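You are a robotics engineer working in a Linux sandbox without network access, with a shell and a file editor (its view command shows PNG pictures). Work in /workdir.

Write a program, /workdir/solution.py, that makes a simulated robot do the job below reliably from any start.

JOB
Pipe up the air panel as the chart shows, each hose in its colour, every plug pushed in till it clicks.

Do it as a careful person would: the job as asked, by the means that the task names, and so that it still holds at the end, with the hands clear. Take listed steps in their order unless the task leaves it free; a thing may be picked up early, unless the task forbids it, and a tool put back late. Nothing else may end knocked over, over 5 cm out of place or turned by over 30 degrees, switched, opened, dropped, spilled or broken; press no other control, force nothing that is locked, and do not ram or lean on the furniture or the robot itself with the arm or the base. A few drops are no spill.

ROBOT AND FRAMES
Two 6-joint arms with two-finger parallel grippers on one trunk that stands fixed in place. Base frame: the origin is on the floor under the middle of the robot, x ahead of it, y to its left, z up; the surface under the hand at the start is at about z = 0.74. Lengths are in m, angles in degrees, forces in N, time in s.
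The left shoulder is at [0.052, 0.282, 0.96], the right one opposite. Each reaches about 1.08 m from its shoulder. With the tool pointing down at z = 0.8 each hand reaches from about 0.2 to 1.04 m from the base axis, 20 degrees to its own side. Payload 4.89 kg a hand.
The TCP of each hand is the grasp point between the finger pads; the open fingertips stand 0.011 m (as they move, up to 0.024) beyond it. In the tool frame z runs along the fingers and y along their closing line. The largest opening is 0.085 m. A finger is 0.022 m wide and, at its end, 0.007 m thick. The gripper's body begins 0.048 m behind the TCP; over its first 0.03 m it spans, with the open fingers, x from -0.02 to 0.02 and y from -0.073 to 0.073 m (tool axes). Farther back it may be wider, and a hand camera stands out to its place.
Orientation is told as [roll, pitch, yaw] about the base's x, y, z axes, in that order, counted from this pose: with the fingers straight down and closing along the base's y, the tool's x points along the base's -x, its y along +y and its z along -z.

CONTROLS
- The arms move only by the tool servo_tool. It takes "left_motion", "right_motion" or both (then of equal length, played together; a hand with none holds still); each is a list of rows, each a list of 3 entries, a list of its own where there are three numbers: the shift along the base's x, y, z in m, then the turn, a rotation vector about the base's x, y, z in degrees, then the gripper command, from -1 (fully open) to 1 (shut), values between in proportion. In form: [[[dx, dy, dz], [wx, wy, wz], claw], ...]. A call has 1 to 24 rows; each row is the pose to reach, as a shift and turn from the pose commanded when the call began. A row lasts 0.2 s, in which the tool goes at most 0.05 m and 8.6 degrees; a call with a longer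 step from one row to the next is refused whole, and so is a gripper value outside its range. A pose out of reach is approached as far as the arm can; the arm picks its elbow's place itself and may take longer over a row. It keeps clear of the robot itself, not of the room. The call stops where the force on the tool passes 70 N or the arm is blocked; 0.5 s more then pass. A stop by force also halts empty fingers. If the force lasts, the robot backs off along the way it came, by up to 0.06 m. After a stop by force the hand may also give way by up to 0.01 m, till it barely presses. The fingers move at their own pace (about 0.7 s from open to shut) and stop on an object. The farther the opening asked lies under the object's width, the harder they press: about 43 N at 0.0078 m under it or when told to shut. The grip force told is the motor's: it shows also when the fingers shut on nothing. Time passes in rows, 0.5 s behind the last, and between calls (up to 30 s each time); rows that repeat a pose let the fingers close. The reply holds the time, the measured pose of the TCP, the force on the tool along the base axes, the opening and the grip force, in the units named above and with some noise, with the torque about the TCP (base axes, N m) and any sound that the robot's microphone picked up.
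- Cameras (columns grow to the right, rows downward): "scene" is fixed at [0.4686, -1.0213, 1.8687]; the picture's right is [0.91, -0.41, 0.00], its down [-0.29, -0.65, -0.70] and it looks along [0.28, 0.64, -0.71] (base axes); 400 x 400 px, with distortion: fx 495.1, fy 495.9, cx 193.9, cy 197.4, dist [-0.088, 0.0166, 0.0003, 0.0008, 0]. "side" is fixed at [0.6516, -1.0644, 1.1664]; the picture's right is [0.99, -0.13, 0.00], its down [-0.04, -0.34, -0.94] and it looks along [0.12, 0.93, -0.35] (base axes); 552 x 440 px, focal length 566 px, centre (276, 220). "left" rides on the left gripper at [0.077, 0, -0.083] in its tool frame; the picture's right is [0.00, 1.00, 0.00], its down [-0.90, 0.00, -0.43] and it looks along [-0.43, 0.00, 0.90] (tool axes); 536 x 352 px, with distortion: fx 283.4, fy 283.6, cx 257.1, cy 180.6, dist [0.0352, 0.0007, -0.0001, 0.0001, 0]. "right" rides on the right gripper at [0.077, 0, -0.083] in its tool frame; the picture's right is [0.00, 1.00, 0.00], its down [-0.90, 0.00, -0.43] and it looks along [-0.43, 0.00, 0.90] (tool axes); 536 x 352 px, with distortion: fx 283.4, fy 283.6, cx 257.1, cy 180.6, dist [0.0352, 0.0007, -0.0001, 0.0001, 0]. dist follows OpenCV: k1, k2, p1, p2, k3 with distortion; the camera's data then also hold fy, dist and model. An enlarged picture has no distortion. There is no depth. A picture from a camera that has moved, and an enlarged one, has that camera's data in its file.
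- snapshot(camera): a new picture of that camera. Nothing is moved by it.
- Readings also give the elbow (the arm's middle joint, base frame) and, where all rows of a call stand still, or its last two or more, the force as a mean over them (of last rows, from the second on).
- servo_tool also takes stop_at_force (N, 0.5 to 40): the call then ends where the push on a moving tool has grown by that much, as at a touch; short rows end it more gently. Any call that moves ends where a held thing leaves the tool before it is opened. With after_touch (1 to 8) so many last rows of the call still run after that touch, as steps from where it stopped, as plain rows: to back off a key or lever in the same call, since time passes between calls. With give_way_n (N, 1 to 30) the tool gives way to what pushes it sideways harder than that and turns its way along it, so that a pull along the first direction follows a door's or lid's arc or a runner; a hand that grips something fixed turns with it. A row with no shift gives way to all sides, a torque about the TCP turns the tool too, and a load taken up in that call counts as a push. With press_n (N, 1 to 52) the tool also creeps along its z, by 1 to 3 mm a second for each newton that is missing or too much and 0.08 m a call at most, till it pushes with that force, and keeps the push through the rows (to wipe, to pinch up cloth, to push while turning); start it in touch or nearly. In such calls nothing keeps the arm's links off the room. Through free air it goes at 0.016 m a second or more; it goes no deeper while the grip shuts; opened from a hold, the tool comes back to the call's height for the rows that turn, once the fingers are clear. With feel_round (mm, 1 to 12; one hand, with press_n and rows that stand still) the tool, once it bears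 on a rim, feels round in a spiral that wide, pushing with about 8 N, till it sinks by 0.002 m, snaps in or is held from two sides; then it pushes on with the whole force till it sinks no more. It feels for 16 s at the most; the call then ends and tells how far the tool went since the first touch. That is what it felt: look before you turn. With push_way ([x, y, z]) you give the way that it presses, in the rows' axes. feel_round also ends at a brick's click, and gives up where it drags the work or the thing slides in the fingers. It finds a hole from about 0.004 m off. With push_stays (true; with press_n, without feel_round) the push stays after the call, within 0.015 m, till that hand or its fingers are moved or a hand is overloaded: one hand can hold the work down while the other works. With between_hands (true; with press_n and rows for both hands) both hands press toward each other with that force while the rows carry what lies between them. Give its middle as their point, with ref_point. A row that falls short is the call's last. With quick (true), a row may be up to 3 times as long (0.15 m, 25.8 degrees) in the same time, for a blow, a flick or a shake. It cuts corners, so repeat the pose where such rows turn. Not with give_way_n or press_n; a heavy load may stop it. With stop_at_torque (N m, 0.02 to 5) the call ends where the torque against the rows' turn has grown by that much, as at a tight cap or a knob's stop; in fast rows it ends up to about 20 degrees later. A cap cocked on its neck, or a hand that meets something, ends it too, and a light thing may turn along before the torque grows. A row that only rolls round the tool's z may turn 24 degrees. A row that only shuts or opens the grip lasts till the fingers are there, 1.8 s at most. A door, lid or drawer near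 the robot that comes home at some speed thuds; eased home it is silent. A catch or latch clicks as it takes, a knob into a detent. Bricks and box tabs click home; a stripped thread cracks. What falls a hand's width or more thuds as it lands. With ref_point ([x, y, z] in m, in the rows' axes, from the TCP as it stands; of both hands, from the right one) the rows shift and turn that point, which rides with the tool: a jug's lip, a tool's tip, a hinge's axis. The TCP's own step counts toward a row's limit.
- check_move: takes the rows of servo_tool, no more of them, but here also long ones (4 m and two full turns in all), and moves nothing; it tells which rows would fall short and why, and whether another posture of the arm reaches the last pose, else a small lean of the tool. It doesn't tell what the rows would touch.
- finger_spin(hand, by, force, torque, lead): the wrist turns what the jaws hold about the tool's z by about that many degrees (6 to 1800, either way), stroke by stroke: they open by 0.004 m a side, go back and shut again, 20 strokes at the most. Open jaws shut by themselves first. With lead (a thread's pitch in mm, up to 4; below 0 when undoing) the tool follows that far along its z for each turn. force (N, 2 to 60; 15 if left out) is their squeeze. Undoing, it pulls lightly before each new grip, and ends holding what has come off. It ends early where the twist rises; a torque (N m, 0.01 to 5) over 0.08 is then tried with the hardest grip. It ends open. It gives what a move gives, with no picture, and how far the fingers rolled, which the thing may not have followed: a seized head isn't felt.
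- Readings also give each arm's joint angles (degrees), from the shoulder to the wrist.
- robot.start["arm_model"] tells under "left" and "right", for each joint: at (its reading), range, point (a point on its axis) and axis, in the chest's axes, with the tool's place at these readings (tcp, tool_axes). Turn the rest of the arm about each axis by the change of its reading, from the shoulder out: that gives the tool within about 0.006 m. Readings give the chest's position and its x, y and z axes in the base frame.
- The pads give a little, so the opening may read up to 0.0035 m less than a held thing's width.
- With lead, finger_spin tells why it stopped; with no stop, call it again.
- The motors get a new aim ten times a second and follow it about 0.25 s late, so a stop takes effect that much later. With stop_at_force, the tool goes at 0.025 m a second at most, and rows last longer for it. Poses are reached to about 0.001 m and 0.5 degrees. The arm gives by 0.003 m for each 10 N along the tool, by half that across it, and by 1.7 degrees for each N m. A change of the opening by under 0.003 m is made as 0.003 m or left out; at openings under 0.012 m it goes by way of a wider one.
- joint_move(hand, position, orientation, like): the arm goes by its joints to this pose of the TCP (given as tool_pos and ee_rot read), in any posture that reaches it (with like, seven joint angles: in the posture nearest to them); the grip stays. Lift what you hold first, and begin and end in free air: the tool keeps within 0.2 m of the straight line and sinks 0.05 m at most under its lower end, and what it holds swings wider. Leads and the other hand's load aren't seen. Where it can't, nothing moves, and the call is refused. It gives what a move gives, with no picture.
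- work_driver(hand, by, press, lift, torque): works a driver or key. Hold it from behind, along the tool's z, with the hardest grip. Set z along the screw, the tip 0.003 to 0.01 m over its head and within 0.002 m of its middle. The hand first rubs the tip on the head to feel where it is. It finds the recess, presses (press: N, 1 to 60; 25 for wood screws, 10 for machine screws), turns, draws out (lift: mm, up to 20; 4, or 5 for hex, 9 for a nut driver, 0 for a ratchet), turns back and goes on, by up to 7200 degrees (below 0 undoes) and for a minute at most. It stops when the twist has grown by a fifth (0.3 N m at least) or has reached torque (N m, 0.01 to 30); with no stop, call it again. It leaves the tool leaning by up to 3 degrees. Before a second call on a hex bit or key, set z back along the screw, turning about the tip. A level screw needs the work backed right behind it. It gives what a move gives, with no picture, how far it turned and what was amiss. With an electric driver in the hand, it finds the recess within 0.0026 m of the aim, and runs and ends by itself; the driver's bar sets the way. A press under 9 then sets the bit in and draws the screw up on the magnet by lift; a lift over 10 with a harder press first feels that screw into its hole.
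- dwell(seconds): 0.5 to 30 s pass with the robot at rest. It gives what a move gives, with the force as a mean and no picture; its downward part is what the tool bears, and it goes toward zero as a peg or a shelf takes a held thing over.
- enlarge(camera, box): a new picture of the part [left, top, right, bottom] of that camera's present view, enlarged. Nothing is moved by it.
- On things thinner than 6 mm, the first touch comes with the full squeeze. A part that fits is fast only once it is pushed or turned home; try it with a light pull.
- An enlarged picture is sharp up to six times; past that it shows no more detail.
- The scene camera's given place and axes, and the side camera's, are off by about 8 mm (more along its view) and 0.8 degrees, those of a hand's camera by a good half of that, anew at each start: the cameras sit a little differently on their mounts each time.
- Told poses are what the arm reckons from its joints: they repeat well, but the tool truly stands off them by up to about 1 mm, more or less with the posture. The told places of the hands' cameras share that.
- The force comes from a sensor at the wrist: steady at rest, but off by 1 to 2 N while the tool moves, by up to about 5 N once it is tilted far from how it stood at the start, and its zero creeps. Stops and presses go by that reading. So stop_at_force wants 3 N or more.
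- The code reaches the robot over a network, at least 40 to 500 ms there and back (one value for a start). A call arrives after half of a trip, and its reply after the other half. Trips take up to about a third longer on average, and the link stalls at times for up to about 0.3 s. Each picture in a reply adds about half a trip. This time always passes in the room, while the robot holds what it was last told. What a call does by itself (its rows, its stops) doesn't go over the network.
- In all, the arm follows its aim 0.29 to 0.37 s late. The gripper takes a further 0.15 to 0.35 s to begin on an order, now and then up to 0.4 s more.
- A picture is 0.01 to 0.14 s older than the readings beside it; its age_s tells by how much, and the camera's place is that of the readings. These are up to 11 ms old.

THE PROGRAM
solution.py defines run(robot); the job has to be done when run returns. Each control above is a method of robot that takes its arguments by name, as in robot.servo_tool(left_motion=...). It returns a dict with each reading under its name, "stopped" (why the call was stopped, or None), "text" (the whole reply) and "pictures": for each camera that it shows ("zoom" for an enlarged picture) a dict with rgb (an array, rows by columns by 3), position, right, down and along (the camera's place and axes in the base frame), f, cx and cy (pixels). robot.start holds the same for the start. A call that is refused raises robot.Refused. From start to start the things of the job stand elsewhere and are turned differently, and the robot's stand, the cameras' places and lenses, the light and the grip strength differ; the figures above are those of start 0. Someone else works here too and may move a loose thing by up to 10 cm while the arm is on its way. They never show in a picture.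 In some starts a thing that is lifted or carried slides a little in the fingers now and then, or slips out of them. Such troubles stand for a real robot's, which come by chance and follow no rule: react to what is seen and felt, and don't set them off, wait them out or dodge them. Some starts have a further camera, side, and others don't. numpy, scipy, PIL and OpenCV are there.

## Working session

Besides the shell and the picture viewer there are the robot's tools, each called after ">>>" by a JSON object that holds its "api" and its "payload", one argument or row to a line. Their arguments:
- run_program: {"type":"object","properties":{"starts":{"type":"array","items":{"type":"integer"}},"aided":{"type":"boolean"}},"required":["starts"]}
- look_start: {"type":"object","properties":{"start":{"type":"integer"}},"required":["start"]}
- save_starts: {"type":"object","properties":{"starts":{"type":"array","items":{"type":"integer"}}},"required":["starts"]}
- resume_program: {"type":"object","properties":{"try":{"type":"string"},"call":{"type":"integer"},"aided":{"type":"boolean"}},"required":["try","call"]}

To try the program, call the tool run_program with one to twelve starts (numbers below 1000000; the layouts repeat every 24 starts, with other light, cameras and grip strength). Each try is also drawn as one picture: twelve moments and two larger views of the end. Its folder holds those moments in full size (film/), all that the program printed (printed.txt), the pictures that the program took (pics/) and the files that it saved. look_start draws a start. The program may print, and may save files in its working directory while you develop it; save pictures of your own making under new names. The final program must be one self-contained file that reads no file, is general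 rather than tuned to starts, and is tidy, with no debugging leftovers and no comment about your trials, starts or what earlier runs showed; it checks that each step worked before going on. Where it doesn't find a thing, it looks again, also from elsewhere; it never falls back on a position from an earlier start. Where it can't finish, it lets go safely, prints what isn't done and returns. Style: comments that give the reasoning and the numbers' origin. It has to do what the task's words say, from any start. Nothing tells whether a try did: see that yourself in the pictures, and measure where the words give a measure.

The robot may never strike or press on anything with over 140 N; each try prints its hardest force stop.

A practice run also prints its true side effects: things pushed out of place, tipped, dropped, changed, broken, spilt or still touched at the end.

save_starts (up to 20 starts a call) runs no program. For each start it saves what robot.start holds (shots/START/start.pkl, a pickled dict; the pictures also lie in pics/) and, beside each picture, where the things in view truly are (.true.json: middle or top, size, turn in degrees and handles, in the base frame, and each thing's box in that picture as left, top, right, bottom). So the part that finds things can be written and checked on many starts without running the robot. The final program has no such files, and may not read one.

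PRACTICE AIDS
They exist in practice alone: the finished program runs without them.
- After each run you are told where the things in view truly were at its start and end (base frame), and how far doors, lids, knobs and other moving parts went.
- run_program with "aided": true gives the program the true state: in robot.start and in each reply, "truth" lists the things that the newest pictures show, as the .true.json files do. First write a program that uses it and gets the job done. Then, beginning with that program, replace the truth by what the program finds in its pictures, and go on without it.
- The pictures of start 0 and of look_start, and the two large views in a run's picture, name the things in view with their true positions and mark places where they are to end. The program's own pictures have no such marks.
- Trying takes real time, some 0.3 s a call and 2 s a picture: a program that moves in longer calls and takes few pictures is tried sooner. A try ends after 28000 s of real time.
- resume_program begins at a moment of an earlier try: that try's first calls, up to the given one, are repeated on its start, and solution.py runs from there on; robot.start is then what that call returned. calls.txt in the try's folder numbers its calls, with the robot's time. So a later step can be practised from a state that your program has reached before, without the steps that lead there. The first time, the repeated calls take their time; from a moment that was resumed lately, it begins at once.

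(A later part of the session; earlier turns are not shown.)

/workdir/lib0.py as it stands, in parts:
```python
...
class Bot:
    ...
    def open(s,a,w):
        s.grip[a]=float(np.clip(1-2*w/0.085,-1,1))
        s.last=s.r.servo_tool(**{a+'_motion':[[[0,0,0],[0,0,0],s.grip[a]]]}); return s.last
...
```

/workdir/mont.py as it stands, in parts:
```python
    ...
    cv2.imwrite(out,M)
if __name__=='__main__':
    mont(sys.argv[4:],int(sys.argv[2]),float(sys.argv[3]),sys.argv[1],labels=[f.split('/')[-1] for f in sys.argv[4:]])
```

>>> {"api": "run_program", "payload": {
  "starts": [1,2,5,6,10,14,17,21]
}}

```text
start 1: the program ran to its end; ended at 39 s after 29 calls; force stops 0; side effects: none; picture: runs/010_start1/film.png
truly, at the start (base frame, m): blue air hose middle [0.899, 0.158, 0.743]; blue plug middle [0.908, -0.009, 0.746], turned -169.0 degrees; blue plug middle [0.891, 0.326, 0.746], turned -168.0 degrees; green air hose middle [0.956, 0.168, 0.743]; green plug middle [0.958, 0.0, 0.746], turned -172.0 degrees; green plug middle [0.955, 0.336, 0.746], turned -173.0 degrees; orange air hose middle [0.978, 0.114, 0.743]; orange plug middle [0.982, -0.054, 0.746], turned -169.0 degrees; orange plug middle [0.975, 0.281, 0.746], turned -170.0 degrees; blue air hose middle [0.921, -0.319, 0.744]; blue plug middle [0.879, -0.156, 0.747], turned -79.0 degrees; blue plug middle [0.948, -0.484, 0.746], turned -173.0 degrees; green air hose middle [0.969, -0.25, 0.743]; green plug middle [0.941, -0.085, 0.746], turned -170.0 degrees; green plug middle [0.995, -0.416, 0.746], turned -170.0 degrees; orange air hose middle [0.885, -0.334, 0.743]
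truly, at the end (base frame, m): blue air hose middle [0.899, 0.158, 0.743]; blue plug middle [0.908, -0.009, 0.746], turned -169.0 degrees; blue plug middle [0.891, 0.326, 0.746], turned -168.0 degrees; green air hose middle [0.956, 0.168, 0.743]; green plug middle [0.958, 0.0, 0.746], turned -172.0 degrees; green plug middle [0.955, 0.336, 0.746], turned -173.0 degrees; orange air hose middle [0.978, 0.114, 0.743]; orange plug middle [0.982, -0.054, 0.746], turned -169.0 degrees; orange plug middle [0.975, 0.281, 0.746], turned -170.0 degrees; blue air hose middle [0.921, -0.319, 0.744]; blue plug middle [0.879, -0.156, 0.747], turned -79.0 degrees; blue plug middle [0.948, -0.484, 0.746], turned -173.0 degrees; green air hose middle [0.969, -0.25, 0.743]; green plug middle [0.941, -0.085, 0.746], turned -170.0 degrees; green plug middle [0.995, -0.416, 0.746], turned -170.0 degrees; orange air hose middle [0.885, -0.334, 0.743]
   [2.1] l n=7  p=[0.4501, 0.5501, 1.1001] q=[-38, -14, 108, 94, 90, -38] F=[-0.2, 0.1, 0.0] w=0.0851  
   [3.6] r n=4  p=[0.7133, -0.2011, 1.1098] q=[7, 26, 63, 89, 90, 7] F=[-0.2, 0.3, 0.3] w=0.0851  
   pic k001 over
   [5.3] r n=5  p=[0.8517, -0.1014, 1.2062] q=[15, 35, 49, 118, 99, 13] F=[-0.1, -1.1, 0.3] w=0.0851  
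   pic k002 chart
   pic k003 chart
   [7.9] r n=8  p=[0.6488, -0.2115, 0.9591] q=[9, 15, 116, 160, 94, 8] F=[-0.5, -0.4, 0.7] w=0.0851  
   pic k004 cal
   [10.8] r n=11  p=[0.7079, -0.2822, 0.9892] q=[-9, 21, 91, 113, 65, -89] F=[-0.5, 1.0, 0.1] w=0.0851  
   pic k005 cal
   [15.8] r n=21  p=[0.7189, -0.3372, 0.9831] q=[-15, 25, 86, 102, 61, 73] F=[0.0, 1.2, -0.3] w=0.0851  
   pic k006 cal
   [19.0] r n=12  p=[0.8451, -0.3411, 1.061] q=[-4, 34, 61, 107, 89, -4] F=[-0.4, -0.2, 0.2] w=0.0851  
   pic k007 hose
   pic k008 hose
   pic k009 hose
   [22.0] r n=10  p=[0.4502, -0.5499, 1.1002] q=[-38, -14, 108, 95, 90, -38] F=[0.3, -0.1, 0.2] w=0.0851  
   [25.7] l n=15  p=[0.7126, -0.0013, 1.1083] q=[23, 41, 38, 79, 90, 23] F=[0.5, 0.5, -0.3] w=0.0851  
   pic k010 over
   [27.2] l n=4  p=[0.6488, 0.009, 0.958] q=[29, 27, 97, 150, 104, 25] F=[-1.4, 0.3, -0.3] w=0.0851  
   pic k011 cal
   [30.2] l n=11  p=[0.7059, 0.0831, 0.9877] q=[9, 27, 84, 120, 67, -69] F=[0.9, 0.8, 0.4] w=0.0851  
   pic k012 cal
   [35.2] l n=21  p=[0.7215, 0.1355, 0.983] q=[2, 28, 83, 113, 60, 93] F=[1.2, 0.7, 1.0] w=0.0851  
   pic k013 cal
   [38.4] l n=12  p=[0.8449, 0.139, 1.0599] q=[11, 42, 48, 101, 92, 11] F=[-0.8, -0.1, -0.3] w=0.0851  
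   pic k014 hose
   pic k015 hose
   pic k016 hose

start 2: the program ran to its end; ended at 48 s after 29 calls; force stops 0; side effects: none; picture: runs/010_start2/film.png
truly, at the start (base frame, m): blue air hose middle [0.89, 0.107, 0.743]; blue plug middle [0.906, -0.061, 0.746], turned -166.0 degrees; blue plug middle [0.874, 0.274, 0.746], turned -166.0 degrees; green air hose middle [0.852, 0.192, 0.743]; green plug middle [0.88, 0.026, 0.746], turned -163.0 degrees; green plug middle [0.824, 0.357, 0.746], turned -164.0 degrees; orange air hose middle [0.943, 0.161, 0.743]; orange plug middle [0.922, -0.006, 0.746], turned -178.0 degrees; orange plug middle [0.964, 0.328, 0.746], turned -178.0 degrees; blue air hose middle [0.878, -0.356, 0.743]; blue plug middle [0.889, -0.188, 0.746], turned -175.0 degrees; blue plug middle [0.866, -0.523, 0.746], turned -175.0 degrees; green air hose middle [0.93, -0.336, 0.743]; green plug middle [0.931, -0.168, 0.746], turned -169.0 degrees; green plug middle [0.929, -0.504, 0.746], turned -170.0 degrees; orange air hose middle [0.846, -0.237, 0.743]
truly, at the end (base frame, m): blue air hose middle [0.89, 0.107, 0.743]; blue plug middle [0.906, -0.061, 0.746], turned -166.0 degrees; blue plug middle [0.874, 0.274, 0.746], turned -166.0 degrees; green air hose middle [0.852, 0.192, 0.743]; green plug middle [0.88, 0.026, 0.746], turned -163.0 degrees; green plug middle [0.824, 0.357, 0.746], turned -164.0 degrees; orange air hose middle [0.943, 0.161, 0.743]; orange plug middle [0.922, -0.006, 0.746], turned -178.0 degrees; orange plug middle [0.964, 0.328, 0.746], turned -178.0 degrees; blue air hose middle [0.878, -0.356, 0.743]; blue plug middle [0.889, -0.188, 0.746], turned -175.0 degrees;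 blue plug middle [0.866, -0.523, 0.746], turned -175.0 degrees; green air hose middle [0.93, -0.336, 0.743]; green plug middle [0.931, -0.168, 0.746], turned -169.0 degrees; green plug middle [0.929, -0.504, 0.746], turned -170.0 degrees; orange air hose middle [0.846, -0.237, 0.743]
   [2.1] l n=6  p=[0.4493, 0.5495, 1.1004] q=[-38, -14, 108, 94, 90, -38] F=[0.0, 0.1, 0.1] w=0.0851  
   [3.8] r n=3  p=[0.7115, -0.2005, 1.1087] q=[7, 26, 64, 89, 90, 7] F=[0.0, -0.2, 0.1] w=0.0851  
   pic k001 over
   [6.2] r n=5  p=[0.8496, -0.1011, 1.2041] q=[15, 34, 50, 118, 98, 13] F=[-1.4, -0.1, 1.0] w=0.0851  
   pic k002 chart
   pic k003 chart
   [9.7] r n=8  p=[0.6468, -0.2108, 0.9588] q=[9, 14, 116, 160, 95, 8] F=[-1.0, 0.0, 1.1] w=0.0851  
   pic k004 cal
   [13.3] r n=11  p=[0.707, -0.2841, 0.9883] q=[-9, 21, 91, 113, 65, -89] F=[-0.1, 1.7, 0.1] w=0.0851  
   pic k005 cal
   [18.9] r n=21  p=[0.7194, -0.3355, 0.9847] q=[-15, 25, 85, 102, 61, 73] F=[0.8, 1.7, 0.2] w=0.0851  
   pic k006 cal
   [22.8] r n=12  p=[0.8436, -0.3406, 1.0596] q=[-4, 34, 61, 107, 89, -4] F=[-0.8, 0.2, 0.3] w=0.0851  
   pic k007 hose
   pic k008 hose
   pic k009 hose
   [27.1] r n=10  p=[0.4496, -0.5503, 1.0992] q=[-38, -14, 109, 95, 90, -38] F=[0.4, 0.7, -0.1] w=0.0851  
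   [30.9] l n=14  p=[0.7106, -0.0005, 1.1076] q=[23, 41, 40, 80, 90, 23] F=[0.3, -0.1, -0.1] w=0.0851  
   pic k010 over
   [33.1] l n=4  p=[0.6476, 0.0106, 0.9575] q=[29, 27, 97, 151, 104, 26] F=[1.0, -2.6, 0.0] w=0.0851  
   pic k011 cal
   [36.7] l n=11  p=[0.7072, 0.0846, 0.9871] q=[9, 27, 84, 120, 66, -69] F=[0.1, -1.0, -0.5] w=0.0851  
   pic k012 cal
   [42.3] l n=21  p=[0.7195, 0.1342, 0.9836] q=[3, 28, 83, 113, 60, 93] F=[0.2, -1.1, -0.6] w=0.0851  
   pic k013 cal
   [46.1] l n=12  p=[0.8426, 0.1399, 1.0586] q=[11, 42, 49, 102, 92, 11] F=[0.1, -0.9, -0.1] w=0.0851  
   pic k014 hose
   pic k015 hose
   pic k016 hose

start 5: the program ran to its end; ended at 55 s after 29 calls; force stops 0; side effects: none; picture: runs/010_start5/film.png
truly, at the start (base frame, m): blue air hose middle [0.892, 0.187, 0.743]; blue plug middle [0.895, 0.019, 0.746], turned -171.0 degrees; blue plug middle [0.889, 0.355, 0.746], turned -170.0 degrees; green air hose middle [0.926, 0.294, 0.743]; green plug middle [0.943, 0.127, 0.746], turned -167.0 degrees; green plug middle [0.909, 0.461, 0.746], turned -168.0 degrees; orange air hose middle [0.979, 0.242, 0.743]; orange plug middle [0.966, 0.074, 0.746], turned -175.0 degrees; orange plug middle [0.991, 0.409, 0.746], turned -175.0 degrees; blue air hose middle [1.001, -0.167, 0.745]; blue plug middle [0.982, -0.001, 0.746], turned -174.0 degrees; blue plug middle [1.039, -0.33, 0.746], turned 12.0 degrees; green air hose middle [1.006, -0.256, 0.745]; green plug middle [0.953, -0.1, 0.747], turned -60.0 degrees; green plug middle [1.031, -0.421, 0.746], turned -168.0 degrees; orange air hose middle [0.901, -0.295, 0.743]
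truly, at the end (base frame, m): blue air hose middle [0.892, 0.187, 0.743]; blue plug middle [0.895, 0.019, 0.746], turned -171.0 degrees; blue plug middle [0.889, 0.355, 0.746], turned -170.0 degrees; green air hose middle [0.926, 0.294, 0.743]; green plug middle [0.943, 0.127, 0.746], turned -167.0 degrees; green plug middle [0.909, 0.461, 0.746], turned -168.0 degrees; orange air hose middle [0.979, 0.242, 0.743]; orange plug middle [0.966, 0.074, 0.746], turned -175.0 degrees; orange plug middle [0.991, 0.409, 0.746], turned -175.0 degrees; blue air hose middle [1.001, -0.167, 0.745]; blue plug middle [0.982, -0.001, 0.746], turned -174.0 degrees; blue plug middle [1.039, -0.33, 0.746], turned 12.0 degrees; green air hose middle [1.006, -0.256, 0.745]; green plug middle [0.953, -0.1, 0.747], turned -60.0 degrees; green plug middle [1.031, -0.421, 0.746], turned -168.0 degrees; orange air hose middle [0.901, -0.295, 0.743]
   [2.2] l n=6  p=[0.4501, 0.5497, 1.0994] q=[-38, -14, 109, 95, 90, -38] F=[0.5, -0.6, 0.2] w=0.0852  
   [4.1] r n=4  p=[0.7137, -0.2006, 1.1098] q=[7, 26, 63, 89, 90, 7] F=[-0.3, 0.1, 0.4] w=0.0852  
   pic k001 over
   [6.9] r n=5  p=[0.8514, -0.1013, 1.2061] q=[15, 35, 50, 118, 99, 13] F=[0.7, -0.3, 0.0] w=0.0852  
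   pic k002 chart
   pic k003 chart
   [11.2] r n=8  p=[0.6492, -0.2107, 0.9595] q=[9, 15, 115, 160, 94, 8] F=[1.5, -0.4, 0.4] w=0.0852  
   pic k004 cal
   [15.3] r n=11  p=[0.708, -0.2824, 0.9897] q=[-9, 21, 91, 113, 65, -89] F=[-1.7, -0.3, 0.0] w=0.0852  
   pic k005 cal
   [21.3] r n=21  p=[0.7193, -0.337, 0.9838] q=[-15, 25, 85, 102, 61, 73] F=[-2.0, -0.2, 0.5] w=0.0852  
   pic k006 cal
   [25.6] r n=12  p=[0.8457, -0.3408, 1.0608] q=[-4, 34, 61, 107, 89, -4] F=[0.6, -0.4, 0.0] w=0.0852  
   pic k007 hose
   pic k008 hose
   pic k009 hose
   [31.2] r n=10  p=[0.4501, -0.5498, 1.1] q=[-37, -14, 108, 95, 90, -38] F=[0.3, 0.1, 0.2] w=0.0852  
   [35.4] l n=15  p=[0.7128, -0.0009, 1.1078] q=[23, 41, 38, 80, 90, 23] F=[0.0, 0.1, -0.1] w=0.0852  
   pic k010 over
   [38.1] l n=4  p=[0.6486, 0.0096, 0.9591] q=[29, 27, 97, 150, 104, 25] F=[-0.5, -0.3, 0.6] w=0.0852  
   pic k011 cal
   [42.2] l n=11  p=[0.7062, 0.0825, 0.9888] q=[9, 27, 84, 120, 66, -69] F=[-0.3, 0.0, -0.5] w=0.0852  
   pic k012 cal
   [48.3] l n=21  p=[0.7198, 0.136, 0.983] q=[2, 28, 83, 113, 60, 93] F=[0.4, 0.1, -0.6] w=0.0852  
   pic k013 cal
   [52.7] l n=12  p=[0.8446, 0.1396, 1.0603] q=[11, 42, 48, 102, 92, 11] F=[-0.2, 0.1, -0.3] w=0.0852  
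   pic k014 hose
   pic k015 hose
   pic k016 hose

start 6: the program ran to its end; ended at 50 s after 29 calls; force stops 0; side effects: none; picture: runs/010_start6/film.png
truly, at the start (base frame, m): blue air hose middle [0.902, 0.108, 0.743]; blue plug middle [0.912, -0.06, 0.746], turned -168.0 degrees; blue plug middle [0.892, 0.276, 0.746], turned -168.0 degrees; green air hose middle [0.937, 0.098, 0.743]; green plug middle [0.944, -0.07, 0.746], turned -170.0 degrees; green plug middle [0.929, 0.266, 0.746], turned -171.0 degrees; orange air hose middle [0.958, 0.213, 0.743]; orange plug middle [0.983, 0.047, 0.746], turned -162.0 degrees; orange plug middle [0.933, 0.379, 0.746], turned -162.0 degrees; blue air hose middle [0.934, -0.393, 0.743]; blue plug middle [0.93, -0.226, 0.746], turned -170.0 degrees; blue plug middle [0.938, -0.561, 0.746], turned -169.0 degrees; green air hose middle [1.03, -0.301, 0.743]; green plug middle [1.007, -0.134, 0.746], turned -175.0 degrees; green plug middle [1.054, -0.467, 0.746], turned -176.0 degrees; orange air hose middle [0.892, -0.312, 0.743]
truly, at the end (base frame, m): blue air hose middle [0.902, 0.108, 0.743]; blue plug middle [0.912, -0.06, 0.746], turned -168.0 degrees; blue plug middle [0.892, 0.276, 0.746], turned -168.0 degrees; green air hose middle [0.937, 0.098, 0.743]; green plug middle [0.944, -0.07, 0.746], turned -170.0 degrees; green plug middle [0.929, 0.266, 0.746], turned -171.0 degrees; orange air hose middle [0.958, 0.213, 0.743]; orange plug middle [0.983, 0.047, 0.746], turned -162.0 degrees; orange plug middle [0.933, 0.379, 0.746], turned -162.0 degrees; blue air hose middle [0.934, -0.393, 0.743]; blue plug middle [0.93, -0.226, 0.746], turned -170.0 degrees; blue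 plug middle [0.938, -0.561, 0.746], turned -169.0 degrees; green air hose middle [1.03, -0.301, 0.743]; green plug middle [1.007, -0.134, 0.746], turned -175.0 degrees; green plug middle [1.054, -0.467, 0.746], turned -176.0 degrees; orange air hose middle [0.892, -0.312, 0.743]
   [2.5] l n=8  p=[0.4497, 0.5493, 1.1001] q=[-38, -14, 108, 94, 90, -38] F=[-0.2, -0.3, -0.2] w=0.0852  
   [4.5] r n=5  p=[0.7125, -0.2006, 1.1094] q=[7, 26, 63, 89, 90, 7] F=[0.2, -0.4, 0.4] w=0.0852  
   pic k001 over
   [7.0] r n=5  p=[0.8509, -0.1015, 1.2054] q=[15, 35, 50, 118, 98, 13] F=[1.0, 0.9, 0.7] w=0.0852  
   pic k002 chart
   pic k003 chart
   [10.5] r n=8  p=[0.6486, -0.2104, 0.9596] q=[9, 15, 115, 160, 94, 8] F=[0.7, 0.6, 0.5] w=0.0852  
   pic k004 cal
   [14.2] r n=11  p=[0.7076, -0.2835, 0.9887] q=[-9, 21, 91, 113, 65, -89] F=[1.3, -1.3, 1.3] w=0.0852  
   pic k005 cal
   [19.9] r n=21  p=[0.7196, -0.3373, 0.984] q=[-15, 25, 85, 102, 61, 73] F=[1.6, -1.5, 1.5] w=0.0852  
   pic k006 cal
   [23.8] r n=12  p=[0.845, -0.3411, 1.0602] q=[-4, 34, 61, 107, 89, -4] F=[0.1, 0.1, -0.1] w=0.0852  
   pic k007 hose
   pic k008 hose
   pic k009 hose
   [28.2] r n=10  p=[0.4502, -0.5499, 1.1003] q=[-38, -14, 108, 95, 90, -38] F=[-0.1, -0.2, 0.3] w=0.0852  
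   [32.1] l n=14  p=[0.7099, -0.0002, 1.1124] q=[23, 41, 39, 79, 90, 23] F=[0.5, -1.2, -0.6] w=0.0852  
   pic k010 over
   [34.3] l n=4  p=[0.6446, 0.0102, 0.9611] q=[29, 26, 97, 151, 104, 26] F=[0.2, -0.5, -0.1] w=0.0852  
   pic k011 cal
   [37.9] l n=11  p=[0.7068, 0.0876, 0.991] q=[9, 27, 85, 120, 66, -70] F=[0.6, -1.3, 0.1] w=0.0852  
   pic k012 cal
   [43.8] l n=21  p=[0.7197, 0.1359, 0.9883] q=[2, 28, 83, 112, 60, 93] F=[1.0, -1.5, -0.4] w=0.0852  
   pic k013 cal
   [48.0] l n=12  p=[0.841, 0.1396, 1.0632] q=[11, 42, 48, 102, 92, 11] F=[0.3, -0.9, 0.2] w=0.0852  
   pic k014 hose
   pic k015 hose
   pic k016 hose

start 10: the program ran to its end; ended at 39 s after 29 calls; force stops 0; side effects: none; picture: runs/010_start10/film.png
truly, at the start (base frame, m): blue air hose middle [0.872, 0.184, 0.743]; blue plug middle [0.881, 0.016, 0.746], turned -169.0 degrees; blue plug middle [0.863, 0.351, 0.746], turned -168.0 degrees; green air hose middle [0.888, 0.252, 0.743]; green plug middle [0.893, 0.084, 0.746], turned -171.0 degrees; green plug middle [0.883, 0.42, 0.746], turned -172.0 degrees; orange air hose middle [0.969, 0.174, 0.743]; orange plug middle [0.94, 0.008, 0.746], turned 180.0 degrees; orange plug middle [0.999, 0.339, 0.746], turned 179.0 degrees; blue air hose middle [0.896, -0.207, 0.743]; blue plug middle [0.892, -0.039, 0.746], turned -170.0 degrees; blue plug middle [0.901, -0.375, 0.746], turned -169.0 degrees; green air hose middle [0.922, -0.274, 0.743]; green plug middle [0.919, -0.106, 0.746], turned -167.0 degrees; green plug middle [0.925, -0.442, 0.746], turned -169.0 degrees; orange air hose middle [0.834, -0.23, 0.743]
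truly, at the end (base frame, m): blue air hose middle [0.872, 0.184, 0.743]; blue plug middle [0.881, 0.016, 0.746], turned -169.0 degrees; blue plug middle [0.863, 0.351, 0.746], turned -168.0 degrees; green air hose middle [0.888, 0.252, 0.743]; green plug middle [0.893, 0.084, 0.746], turned -171.0 degrees; green plug middle [0.883, 0.42, 0.746], turned -172.0 degrees; orange air hose middle [0.969, 0.174, 0.743]; orange plug middle [0.94, 0.008, 0.746], turned 180.0 degrees; orange plug middle [0.999, 0.339, 0.746], turned 179.0 degrees; blue air hose middle [0.896, -0.207, 0.743]; blue plug middle [0.892, -0.039, 0.746], turned -170.0 degrees; blue plug middle [0.901, -0.375, 0.746], turned -169.0 degrees; green air hose middle [0.922, -0.274, 0.743]; green plug middle [0.919, -0.106, 0.746], turned -167.0 degrees; green plug middle [0.925, -0.442, 0.746], turned -169.0 degrees; orange air hose middle [0.834, -0.23, 0.743]
   [1.8] l n=5  p=[0.4496, 0.5499, 1.1] q=[-38, -14, 108, 94, 90, -38] F=[0.3, -0.3, 0.2] w=0.0851  
   [3.1] r n=3  p=[0.7131, -0.1989, 1.1093] q=[8, 26, 63, 88, 90, 8] F=[0.3, 0.0, -0.2] w=0.0851  
   pic k001 over
   [5.0] r n=5  p=[0.8513, -0.0986, 1.2055] q=[16, 35, 49, 118, 99, 13] F=[-0.1, 2.3, 0.5] w=0.0851  
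   pic k002 chart
   pic k003 chart
   [7.5] r n=8  p=[0.6487, -0.2094, 0.9593] q=[9, 15, 115, 160, 95, 8] F=[-0.2, 1.3, 0.4] w=0.0851  
   pic k004 cal
   [10.6] r n=11  p=[0.7064, -0.2829, 0.9889] q=[-9, 21, 91, 113, 65, -89] F=[0.0, 1.5, 0.6] w=0.0851  
   pic k005 cal
   [15.6] r n=21  p=[0.7204, -0.3368, 0.9841] q=[-15, 25, 85, 102, 61, 73] F=[0.2, 1.1, 0.3] w=0.0851  
   pic k006 cal
   [18.8] r n=12  p=[0.8449, -0.3389, 1.0606] q=[-4, 34, 61, 107, 90, -4] F=[-0.5, 0.8, 0.5] w=0.0851  
   pic k007 hose
   pic k008 hose
   pic k009 hose
   [21.9] r n=10  p=[0.45, -0.5498, 1.0993] q=[-37, -14, 109, 95, 90, -38] F=[0.6, 0.3, 0.1] w=0.0851  
   [25.5] l n=14  p=[0.7113, 0.0001, 1.1103] q=[23, 41, 39, 80, 90, 23] F=[0.2, -0.3, -0.1] w=0.0851  
   pic k010 over
   [27.1] l n=4  p=[0.6464, 0.0111, 0.9603] q=[29, 26, 97, 150, 104, 25] F=[0.4, 0.6, 0.3] w=0.0851  
   pic k011 cal
   [30.2] l n=11  p=[0.7075, 0.0852, 0.9896] q=[9, 27, 84, 120, 66, -69] F=[0.5, -0.4, -0.6] w=0.0851  
   pic k012 cal
   [35.2] l n=21  p=[0.7191, 0.1358, 0.9861] q=[2, 28, 83, 113, 60, 93] F=[0.9, -0.5, -0.4] w=0.0851  
   pic k013 cal
   [38.5] l n=12  p=[0.8429, 0.1409, 1.0619] q=[11, 42, 48, 102, 92, 11] F=[0.2, 0.1, -0.5] w=0.0851  
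   pic k014 hose
   pic k015 hose
   pic k016 hose

start 14: the program ran to its end; ended at 43 s after 29 calls; force stops 0; side effects: none; picture: runs/010_start14/film.png
truly, at the start (base frame, m): blue air hose middle [0.952, 0.173, 0.744]; blue plug middle [0.997, 0.013, 0.746], turned -171.0 degrees; blue plug middle [0.912, 0.335, 0.746], turned -153.0 degrees; green air hose middle [0.932, 0.164, 0.743]; green plug middle [0.887, 0.002, 0.747], turned 74.0 degrees; green plug middle [0.97, 0.327, 0.746], turned 168.0 degrees; orange air hose middle [1.011, 0.266, 0.743]; orange plug middle [0.993, 0.099, 0.746], turned -176.0 degrees; orange plug middle [1.029, 0.433, 0.746], turned -177.0 degrees; blue air hose middle [0.952, -0.276, 0.743]; blue plug middle [0.946, -0.108, 0.746], turned -169.0 degrees; blue plug middle [0.958, -0.444, 0.746], turned -169.0 degrees; green air hose middle [1.023, -0.216, 0.743]; green plug middle [1.013, -0.049, 0.746], turned -165.0 degrees; green plug middle [1.034, -0.384, 0.746], turned -166.0 degrees; orange air hose middle [0.917, -0.112, 0.744]
truly, at the end (base frame, m): blue air hose middle [0.952, 0.173, 0.744]; blue plug middle [0.997, 0.013, 0.746], turned -171.0 degrees; blue plug middle [0.912, 0.335, 0.746], turned -153.0 degrees; green air hose middle [0.932, 0.164, 0.743]; green plug middle [0.887, 0.002, 0.747], turned 74.0 degrees; green plug middle [0.97, 0.327, 0.746], turned 168.0 degrees; orange air hose middle [1.011, 0.266, 0.743]; orange plug middle [0.993, 0.099, 0.746], turned -176.0 degrees; orange plug middle [1.029, 0.433, 0.746], turned -177.0 degrees; blue air hose middle [0.952, -0.276, 0.743]; blue plug middle [0.946, -0.108, 0.746], turned -169.0 degrees; blue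 plug middle [0.958, -0.444, 0.746], turned -169.0 degrees; green air hose middle [1.023, -0.216, 0.743]; green plug middle [1.013, -0.049, 0.746], turned -165.0 degrees; green plug middle [1.034, -0.384, 0.746], turned -166.0 degrees; orange air hose middle [0.917, -0.112, 0.744]
   [2.1] l n=7  p=[0.4495, 0.5499, 1.1001] q=[-38, -14, 108, 94, 90, -38] F=[0.3, 0.1, 0.0] w=0.0853  
   [3.9] r n=5  p=[0.7129, -0.2003, 1.1091] q=[7, 26, 63, 89, 90, 7] F=[0.4, 0.3, 0.0] w=0.0853  
   pic k001 over
   [6.0] r n=5  p=[0.851, -0.1011, 1.2046] q=[15, 34, 50, 118, 99, 13] F=[-1.1, -1.2, 0.7] w=0.0853  
   pic k002 chart
   pic k003 chart
   [8.9] r n=8  p=[0.6476, -0.2107, 0.9589] q=[9, 15, 116, 160, 94, 8] F=[-0.7, -1.3, 0.9] w=0.0853  
   pic k004 cal
   [12.2] r n=11  p=[0.7072, -0.283, 0.9891] q=[-9, 21, 91, 113, 65, -89] F=[-1.1, -0.4, -0.6] w=0.0853  
   pic k005 cal
   [17.5] r n=21  p=[0.7199, -0.3367, 0.9837] q=[-15, 25, 85, 102, 61, 73] F=[-1.1, -0.1, -0.5] w=0.0853  
   pic k006 cal
   [20.9] r n=12  p=[0.8445, -0.3404, 1.0604] q=[-4, 34, 61, 107, 89, -4] F=[-0.6, -0.3, 0.5] w=0.0853  
   pic k007 hose
   pic k008 hose
   pic k009 hose
   [24.5] r n=10  p=[0.4498, -0.55, 1.0995] q=[-38, -14, 109, 95, 90, -38] F=[0.0, 0.4, 0.4] w=0.0853  
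   [28.3] l n=15  p=[0.7127, -0.0005, 1.1077] q=[23, 41, 39, 80, 90, 23] F=[0.6, 1.0, -0.3] w=0.0853  
   pic k010 over
   [30.3] l n=4  p=[0.6481, 0.01, 0.9583] q=[29, 27, 97, 151, 104, 26] F=[-0.6, -1.2, 3.3] w=0.0853  
   pic k011 cal
   [33.5] l n=11  p=[0.7064, 0.0827, 0.988] q=[9, 27, 84, 121, 66, -69] F=[0.0, 0.8, 0.9] w=0.0853  
   pic k012 cal
   [38.8] l n=21  p=[0.7205, 0.1359, 0.9831] q=[3, 28, 83, 113, 60, 93] F=[0.2, 1.6, 0.8] w=0.0853  
   pic k013 cal
   [42.4] l n=12  p=[0.8442, 0.1393, 1.0596] q=[11, 42, 48, 102, 92, 11] F=[-0.5, -0.2, 0.9] w=0.0853  
   pic k014 hose
   pic k015 hose
   pic k016 hose

start 17: the program ran to its end; ended at 46 s after 29 calls; force stops 0; side effects: none; picture: runs/010_start17/film.png
truly, at the start (base frame, m): blue air hose middle [0.927, 0.063, 0.743]; blue plug middle [0.935, -0.104, 0.746], turned -169.0 degrees; blue plug middle [0.919, 0.231, 0.746], turned -169.0 degrees; green air hose middle [0.897, 0.152, 0.743]; green plug middle [0.886, -0.015, 0.746], turned -176.0 degrees; green plug middle [0.908, 0.32, 0.746], turned -177.0 degrees; orange air hose middle [0.953, 0.177, 0.743]; orange plug middle [0.945, 0.009, 0.746], turned -173.0 degrees; orange plug middle [0.961, 0.345, 0.746], turned -174.0 degrees; blue air hose middle [0.942, -0.256, 0.743]; blue plug middle [0.877, -0.101, 0.746], turned -148.0 degrees; blue plug middle [1.008, -0.41, 0.746], turned -149.0 degrees; green air hose middle [0.889, -0.429, 0.743]; green plug middle [0.926, -0.265, 0.746], turned 172.0 degrees; green plug middle [0.849, -0.592, 0.746], turned 169.0 degrees; orange air hose middle [0.93, -0.338, 0.744]
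truly, at the end (base frame, m): blue air hose middle [0.927, 0.063, 0.743]; blue plug middle [0.935, -0.104, 0.746], turned -169.0 degrees; blue plug middle [0.919, 0.231, 0.746], turned -169.0 degrees; green air hose middle [0.897, 0.152, 0.743]; green plug middle [0.886, -0.015, 0.746], turned -176.0 degrees; green plug middle [0.908, 0.32, 0.746], turned -177.0 degrees; orange air hose middle [0.953, 0.177, 0.743]; orange plug middle [0.945, 0.009, 0.746], turned -173.0 degrees; orange plug middle [0.961, 0.345, 0.746], turned -174.0 degrees; blue air hose middle [0.942, -0.256, 0.743]; blue plug middle [0.877, -0.101, 0.746], turned -148.0 degrees; blue plug middle [1.008, -0.41, 0.746], turned -149.0 degrees; green air hose middle [0.889, -0.429, 0.743]; green plug middle [0.926, -0.265, 0.746], turned 172.0 degrees; green plug middle [0.849, -0.592, 0.746], turned 169.0 degrees; orange air hose middle [0.93, -0.338, 0.744]
   [2.2] l n=7  p=[0.4499, 0.5497, 1.1] q=[-38, -14, 108, 94, 90, -38] F=[-0.1, 0.5, -0.6] w=0.0853  
   [3.9] r n=4  p=[0.713, -0.1992, 1.1093] q=[8, 26, 63, 89, 90, 8] F=[-0.5, -0.9, -0.3] w=0.0853  
   pic k001 over
   [6.2] r n=5  p=[0.8512, -0.0998, 1.2054] q=[16, 35, 50, 118, 99, 13] F=[-3.1, -1.4, -0.2] w=0.0853  
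   pic k002 chart
   pic k003 chart
   [9.4] r n=8  p=[0.6481, -0.2099, 0.9596] q=[9, 15, 116, 160, 94, 8] F=[-1.9, -1.4, -0.6] w=0.0853  
   pic k004 cal
   [12.9] r n=11  p=[0.7068, -0.2831, 0.9892] q=[-9, 21, 91, 113, 65, -89] F=[-0.8, 1.7, -1.7] w=0.0853  
   pic k005 cal
   [18.4] r n=21  p=[0.7206, -0.3372, 0.9839] q=[-15, 25, 85, 102, 61, 73] F=[0.0, 2.9, -0.8] w=0.0853  
   pic k006 cal
   [22.1] r n=12  p=[0.8448, -0.3399, 1.0605] q=[-4, 34, 61, 107, 89, -4] F=[-1.8, -0.8, -0.1] w=0.0853  
   pic k007 hose
   pic k008 hose
   pic k009 hose
   [26.2] r n=10  p=[0.4495, -0.5497, 1.1] q=[-38, -14, 109, 95, 90, -38] F=[-0.7, 0.2, -0.1] w=0.0853  
   [30.1] l n=15  p=[0.7142, 0.0008, 1.1082] q=[23, 41, 38, 79, 90, 23] F=[0.3, 0.3, 0.1] w=0.0853  
   pic k010 over
   [32.2] l n=4  p=[0.6496, 0.0107, 0.9593] q=[29, 27, 97, 151, 104, 25] F=[0.2, -0.4, 0.0] w=0.0853  
   pic k011 cal
   [35.7] l n=11  p=[0.709, 0.0824, 0.9884] q=[9, 28, 84, 120, 66, -69] F=[-0.1, -0.7, -0.9] w=0.0853  
   pic k012 cal
   [41.2] l n=21  p=[0.7189, 0.1371, 0.983] q=[2, 28, 84, 113, 60, 93] F=[-0.1, 0.1, -1.3] w=0.0853  
   pic k013 cal
   [44.9] l n=12  p=[0.8457, 0.1404, 1.0598] q=[11, 42, 48, 102, 92, 11] F=[0.0, 0.5, -0.4] w=0.0853  
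   pic k014 hose
   pic k015 hose
   pic k016 hose

start 21: the program ran to its end; ended at 48 s after 29 calls; force stops 0; side effects: none; picture: runs/010_start21/film.png
truly, at the start (base frame, m): blue air hose middle [0.911, 0.129, 0.744]; blue plug middle [0.962, -0.03, 0.746], turned -135.0 degrees; blue plug middle [0.89, 0.295, 0.746], turned 174.0 degrees; green air hose middle [0.918, 0.064, 0.743]; green plug middle [0.903, -0.103, 0.746], turned 179.0 degrees; green plug middle [0.933, 0.231, 0.746], turned -178.0 degrees; orange air hose middle [1.029, 0.083, 0.743]; orange plug middle [0.999, -0.083, 0.746], turned 179.0 degrees; orange plug middle [1.059, 0.248, 0.746], turned 179.0 degrees; blue air hose middle [0.935, -0.324, 0.744]; blue plug middle [0.908, -0.159, 0.746], turned -162.0 degrees; blue plug middle [0.962, -0.49, 0.747], turned -80.0 degrees; green air hose middle [0.929, -0.471, 0.743]; green plug middle [0.976, -0.31, 0.746], turned -173.0 degrees; green plug middle [0.882, -0.633, 0.746], turned -179.0 degrees; orange air hose middle [0.883, -0.443, 0.743]
truly, at the end (base frame, m): blue air hose middle [0.911, 0.129, 0.744]; blue plug middle [0.962, -0.03, 0.746], turned -135.0 degrees; blue plug middle [0.89, 0.295, 0.746], turned 174.0 degrees; green air hose middle [0.918, 0.064, 0.743]; green plug middle [0.903, -0.103, 0.746], turned 179.0 degrees; green plug middle [0.933, 0.231, 0.746], turned -178.0 degrees; orange air hose middle [1.029, 0.083, 0.743]; orange plug middle [0.999, -0.083, 0.746], turned 179.0 degrees; orange plug middle [1.059, 0.248, 0.746], turned 179.0 degrees; blue air hose middle [0.935, -0.324, 0.744]; blue plug middle [0.908, -0.159, 0.746], turned -162.0 degrees; blue plug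 middle [0.962, -0.49, 0.747], turned -80.0 degrees; green air hose middle [0.929, -0.471, 0.743]; green plug middle [0.976, -0.31, 0.746], turned -173.0 degrees; green plug middle [0.882, -0.633, 0.746], turned -179.0 degrees; orange air hose middle [0.883, -0.443, 0.743]
   [2.6] l n=9  p=[0.4495, 0.5499, 1.1004] q=[-38, -14, 108, 94, 90, -38] F=[0.4, 0.2, -0.2] w=0.0851  
   [4.4] r n=4  p=[0.7131, -0.2001, 1.1085] q=[7, 26, 63, 89, 90, 7] F=[0.5, 0.0, -0.2] w=0.0851  
   pic k001 over
   [6.7] r n=5  p=[0.8515, -0.1006, 1.2057] q=[15, 35, 50, 118, 98, 13] F=[-0.4, 0.4, 0.0] w=0.0851  
   pic k002 chart
   pic k003 chart
   [10.3] r n=8  p=[0.6487, -0.2102, 0.9591] q=[9, 15, 116, 160, 94, 8] F=[0.6, -0.4, 0.9] w=0.0851  
   pic k004 cal
   [13.9] r n=11  p=[0.7076, -0.2825, 0.9888] q=[-9, 21, 91, 113, 65, -89] F=[-1.0, 0.9, 1.0] w=0.0851  
   pic k005 cal
   [19.5] r n=21  p=[0.7198, -0.3366, 0.9835] q=[-15, 25, 85, 102, 61, 73] F=[-1.5, 0.8, 1.5] w=0.0851  
   pic k006 cal
   [23.2] r n=12  p=[0.845, -0.3406, 1.0603] q=[-4, 34, 61, 107, 89, -4] F=[0.5, 0.0, 0.4] w=0.0851  
   pic k007 hose
   pic k008 hose
   pic k009 hose
   [27.4] r n=10  p=[0.4497, -0.5494, 1.0994] q=[-38, -14, 109, 95, 90, -38] F=[0.7, 0.1, 0.3] w=0.0851  
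   [31.3] l n=15  p=[0.7121, 0.0001, 1.1087] q=[23, 41, 39, 80, 90, 23] F=[0.9, 0.3, 0.1] w=0.0851  
   pic k010 over
   [33.5] l n=4  p=[0.6484, 0.0103, 0.9579] q=[29, 27, 97, 151, 104, 25] F=[1.4, 1.4, -0.5] w=0.0851  
   pic k011 cal
   [37.0] l n=11  p=[0.7073, 0.0831, 0.988] q=[9, 28, 84, 120, 66, -69] F=[-0.2, 0.1, 0.0] w=0.0851  
   pic k012 cal
   [42.5] l n=21  p=[0.7193, 0.1361, 0.9837] q=[2, 28, 84, 113, 60, 93] F=[0.0, 0.0, 0.4] w=0.0851  
   pic k013 cal
   [46.3] l n=12  p=[0.8437, 0.1402, 1.0601] q=[11, 42, 48, 102, 92, 11] F=[0.5, 0.9, -0.7] w=0.0851  
   pic k014 hose
   pic k015 hose
   pic k016 hose
```

```bash
cd /workdir; ls runs; tail -n 70 runs/*_start1/printed.txt | grep -v '^$'
```

```text
003_start0
004_start0
005_start0
006_start0
007_start0
008_start0
009_start0
010_start1
010_start10
010_start14
010_start17
010_start2
010_start21
010_start5
010_start6
   [2.1] l n=7  p=[0.4501, 0.5501, 1.1001] q=[-38, -14, 108, 94, 90, -38] F=[-0.2, 0.1, 0.0] w=0.0851  
   [3.6] r n=4  p=[0.7133, -0.2011, 1.1098] q=[7, 26, 63, 89, 90, 7] F=[-0.2, 0.3, 0.3] w=0.0851  
   pic k001 over
   [5.3] r n=5  p=[0.8517, -0.1014, 1.2062] q=[15, 35, 49, 118, 99, 13] F=[-0.1, -1.1, 0.3] w=0.0851  
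   pic k002 chart
   pic k003 chart
   [7.9] r n=8  p=[0.6488, -0.2115, 0.9591] q=[9, 15, 116, 160, 94, 8] F=[-0.5, -0.4, 0.7] w=0.0851  
   pic k004 cal
   [10.8] r n=11  p=[0.7079, -0.2822, 0.9892] q=[-9, 21, 91, 113, 65, -89] F=[-0.5, 1.0, 0.1] w=0.0851  
   pic k005 cal
   [15.8] r n=21  p=[0.7189, -0.3372, 0.9831] q=[-15, 25, 86, 102, 61, 73] F=[0.0, 1.2, -0.3] w=0.0851  
   pic k006 cal
   [19.0] r n=12  p=[0.8451, -0.3411, 1.061] q=[-4, 34, 61, 107, 89, -4] F=[-0.4, -0.2, 0.2] w=0.0851  
   pic k007 hose
   pic k008 hose
   pic k009 hose
   [22.0] r n=10  p=[0.4502, -0.5499, 1.1002] q=[-38, -14, 108, 95, 90, -38] F=[0.3, -0.1, 0.2] w=0.0851  
   [25.7] l n=15  p=[0.7126, -0.0013, 1.1083] q=[23, 41, 38, 79, 90, 23] F=[0.5, 0.5, -0.3] w=0.0851  
   pic k010 over
   [27.2] l n=4  p=[0.6488, 0.009, 0.958] q=[29, 27, 97, 150, 104, 25] F=[-1.4, 0.3, -0.3] w=0.0851  
   pic k011 cal
   [30.2] l n=11  p=[0.7059, 0.0831, 0.9877] q=[9, 27, 84, 120, 67, -69] F=[0.9, 0.8, 0.4] w=0.0851  
   pic k012 cal
   [35.2] l n=21  p=[0.7215, 0.1355, 0.983] q=[2, 28, 83, 113, 60, 93] F=[1.2, 0.7, 1.0] w=0.0851  
   pic k013 cal
   [38.4] l n=12  p=[0.8449, 0.139, 1.0599] q=[11, 42, 48, 101, 92, 11] F=[-0.8, -0.1, -0.3] w=0.0851  
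   pic k014 hose
   pic k015 hose
   pic k016 hose
```

```bash
cd /workdir; cat > kv.py <<'E'
import pickle,sys,numpy as np,cv2,glob,os
from PIL import Image
def load(f): return pickle.load(open(f,'rb'))
def sheet(ims,cols,scale,out,labels=None):
    W=int(536*scale);H=int(352*scale); rows=(len(ims)+cols-1)//cols
    S=np.zeros((rows*H,cols*W,3),np.uint8)
    for i,im in enumerate(ims):
        im=np.ascontiguousarray(im); k=min(W/im.shape[1],H/im.shape[0]); im=cv2.resize(im,None,fx=k,fy=k,interpolation=cv2.INTER_AREA if k<1 else cv2.INTER_CUBIC)[:H,:W].copy()
        if labels: cv2.putText(im,str(labels[i]),(3,14),0,.45,(255,255,0),1,cv2.LINE_AA)
        S[i//cols*H:i//cols*H+im.shape[0],i%cols*W:i%cols*W+im.shape[1]]=im
    Image.fromarray(S).save(out)
if __name__=='__main__':
    out,cols,scale=sys.argv[1],int(sys.argv[2]),float(sys.argv[3]); fs=sys.argv[4:]
    K=[load(f) for f in fs]
    sheet([k['picture']['rgb'] for k in K],cols,scale,out,[f.split('/')[-2][4:]+' '+os.path.basename(f)[:-4]+' '+k['tag'] for f,k in zip(fs,K)])
E
python3 kv.py tmp/m.png 4 0.8 runs/010_start5/k0*.pkl;  python3 kv.py tmp/m2.png 4 0.8 runs/010_*/k00[23].pkl
```

```text
(no output)
```

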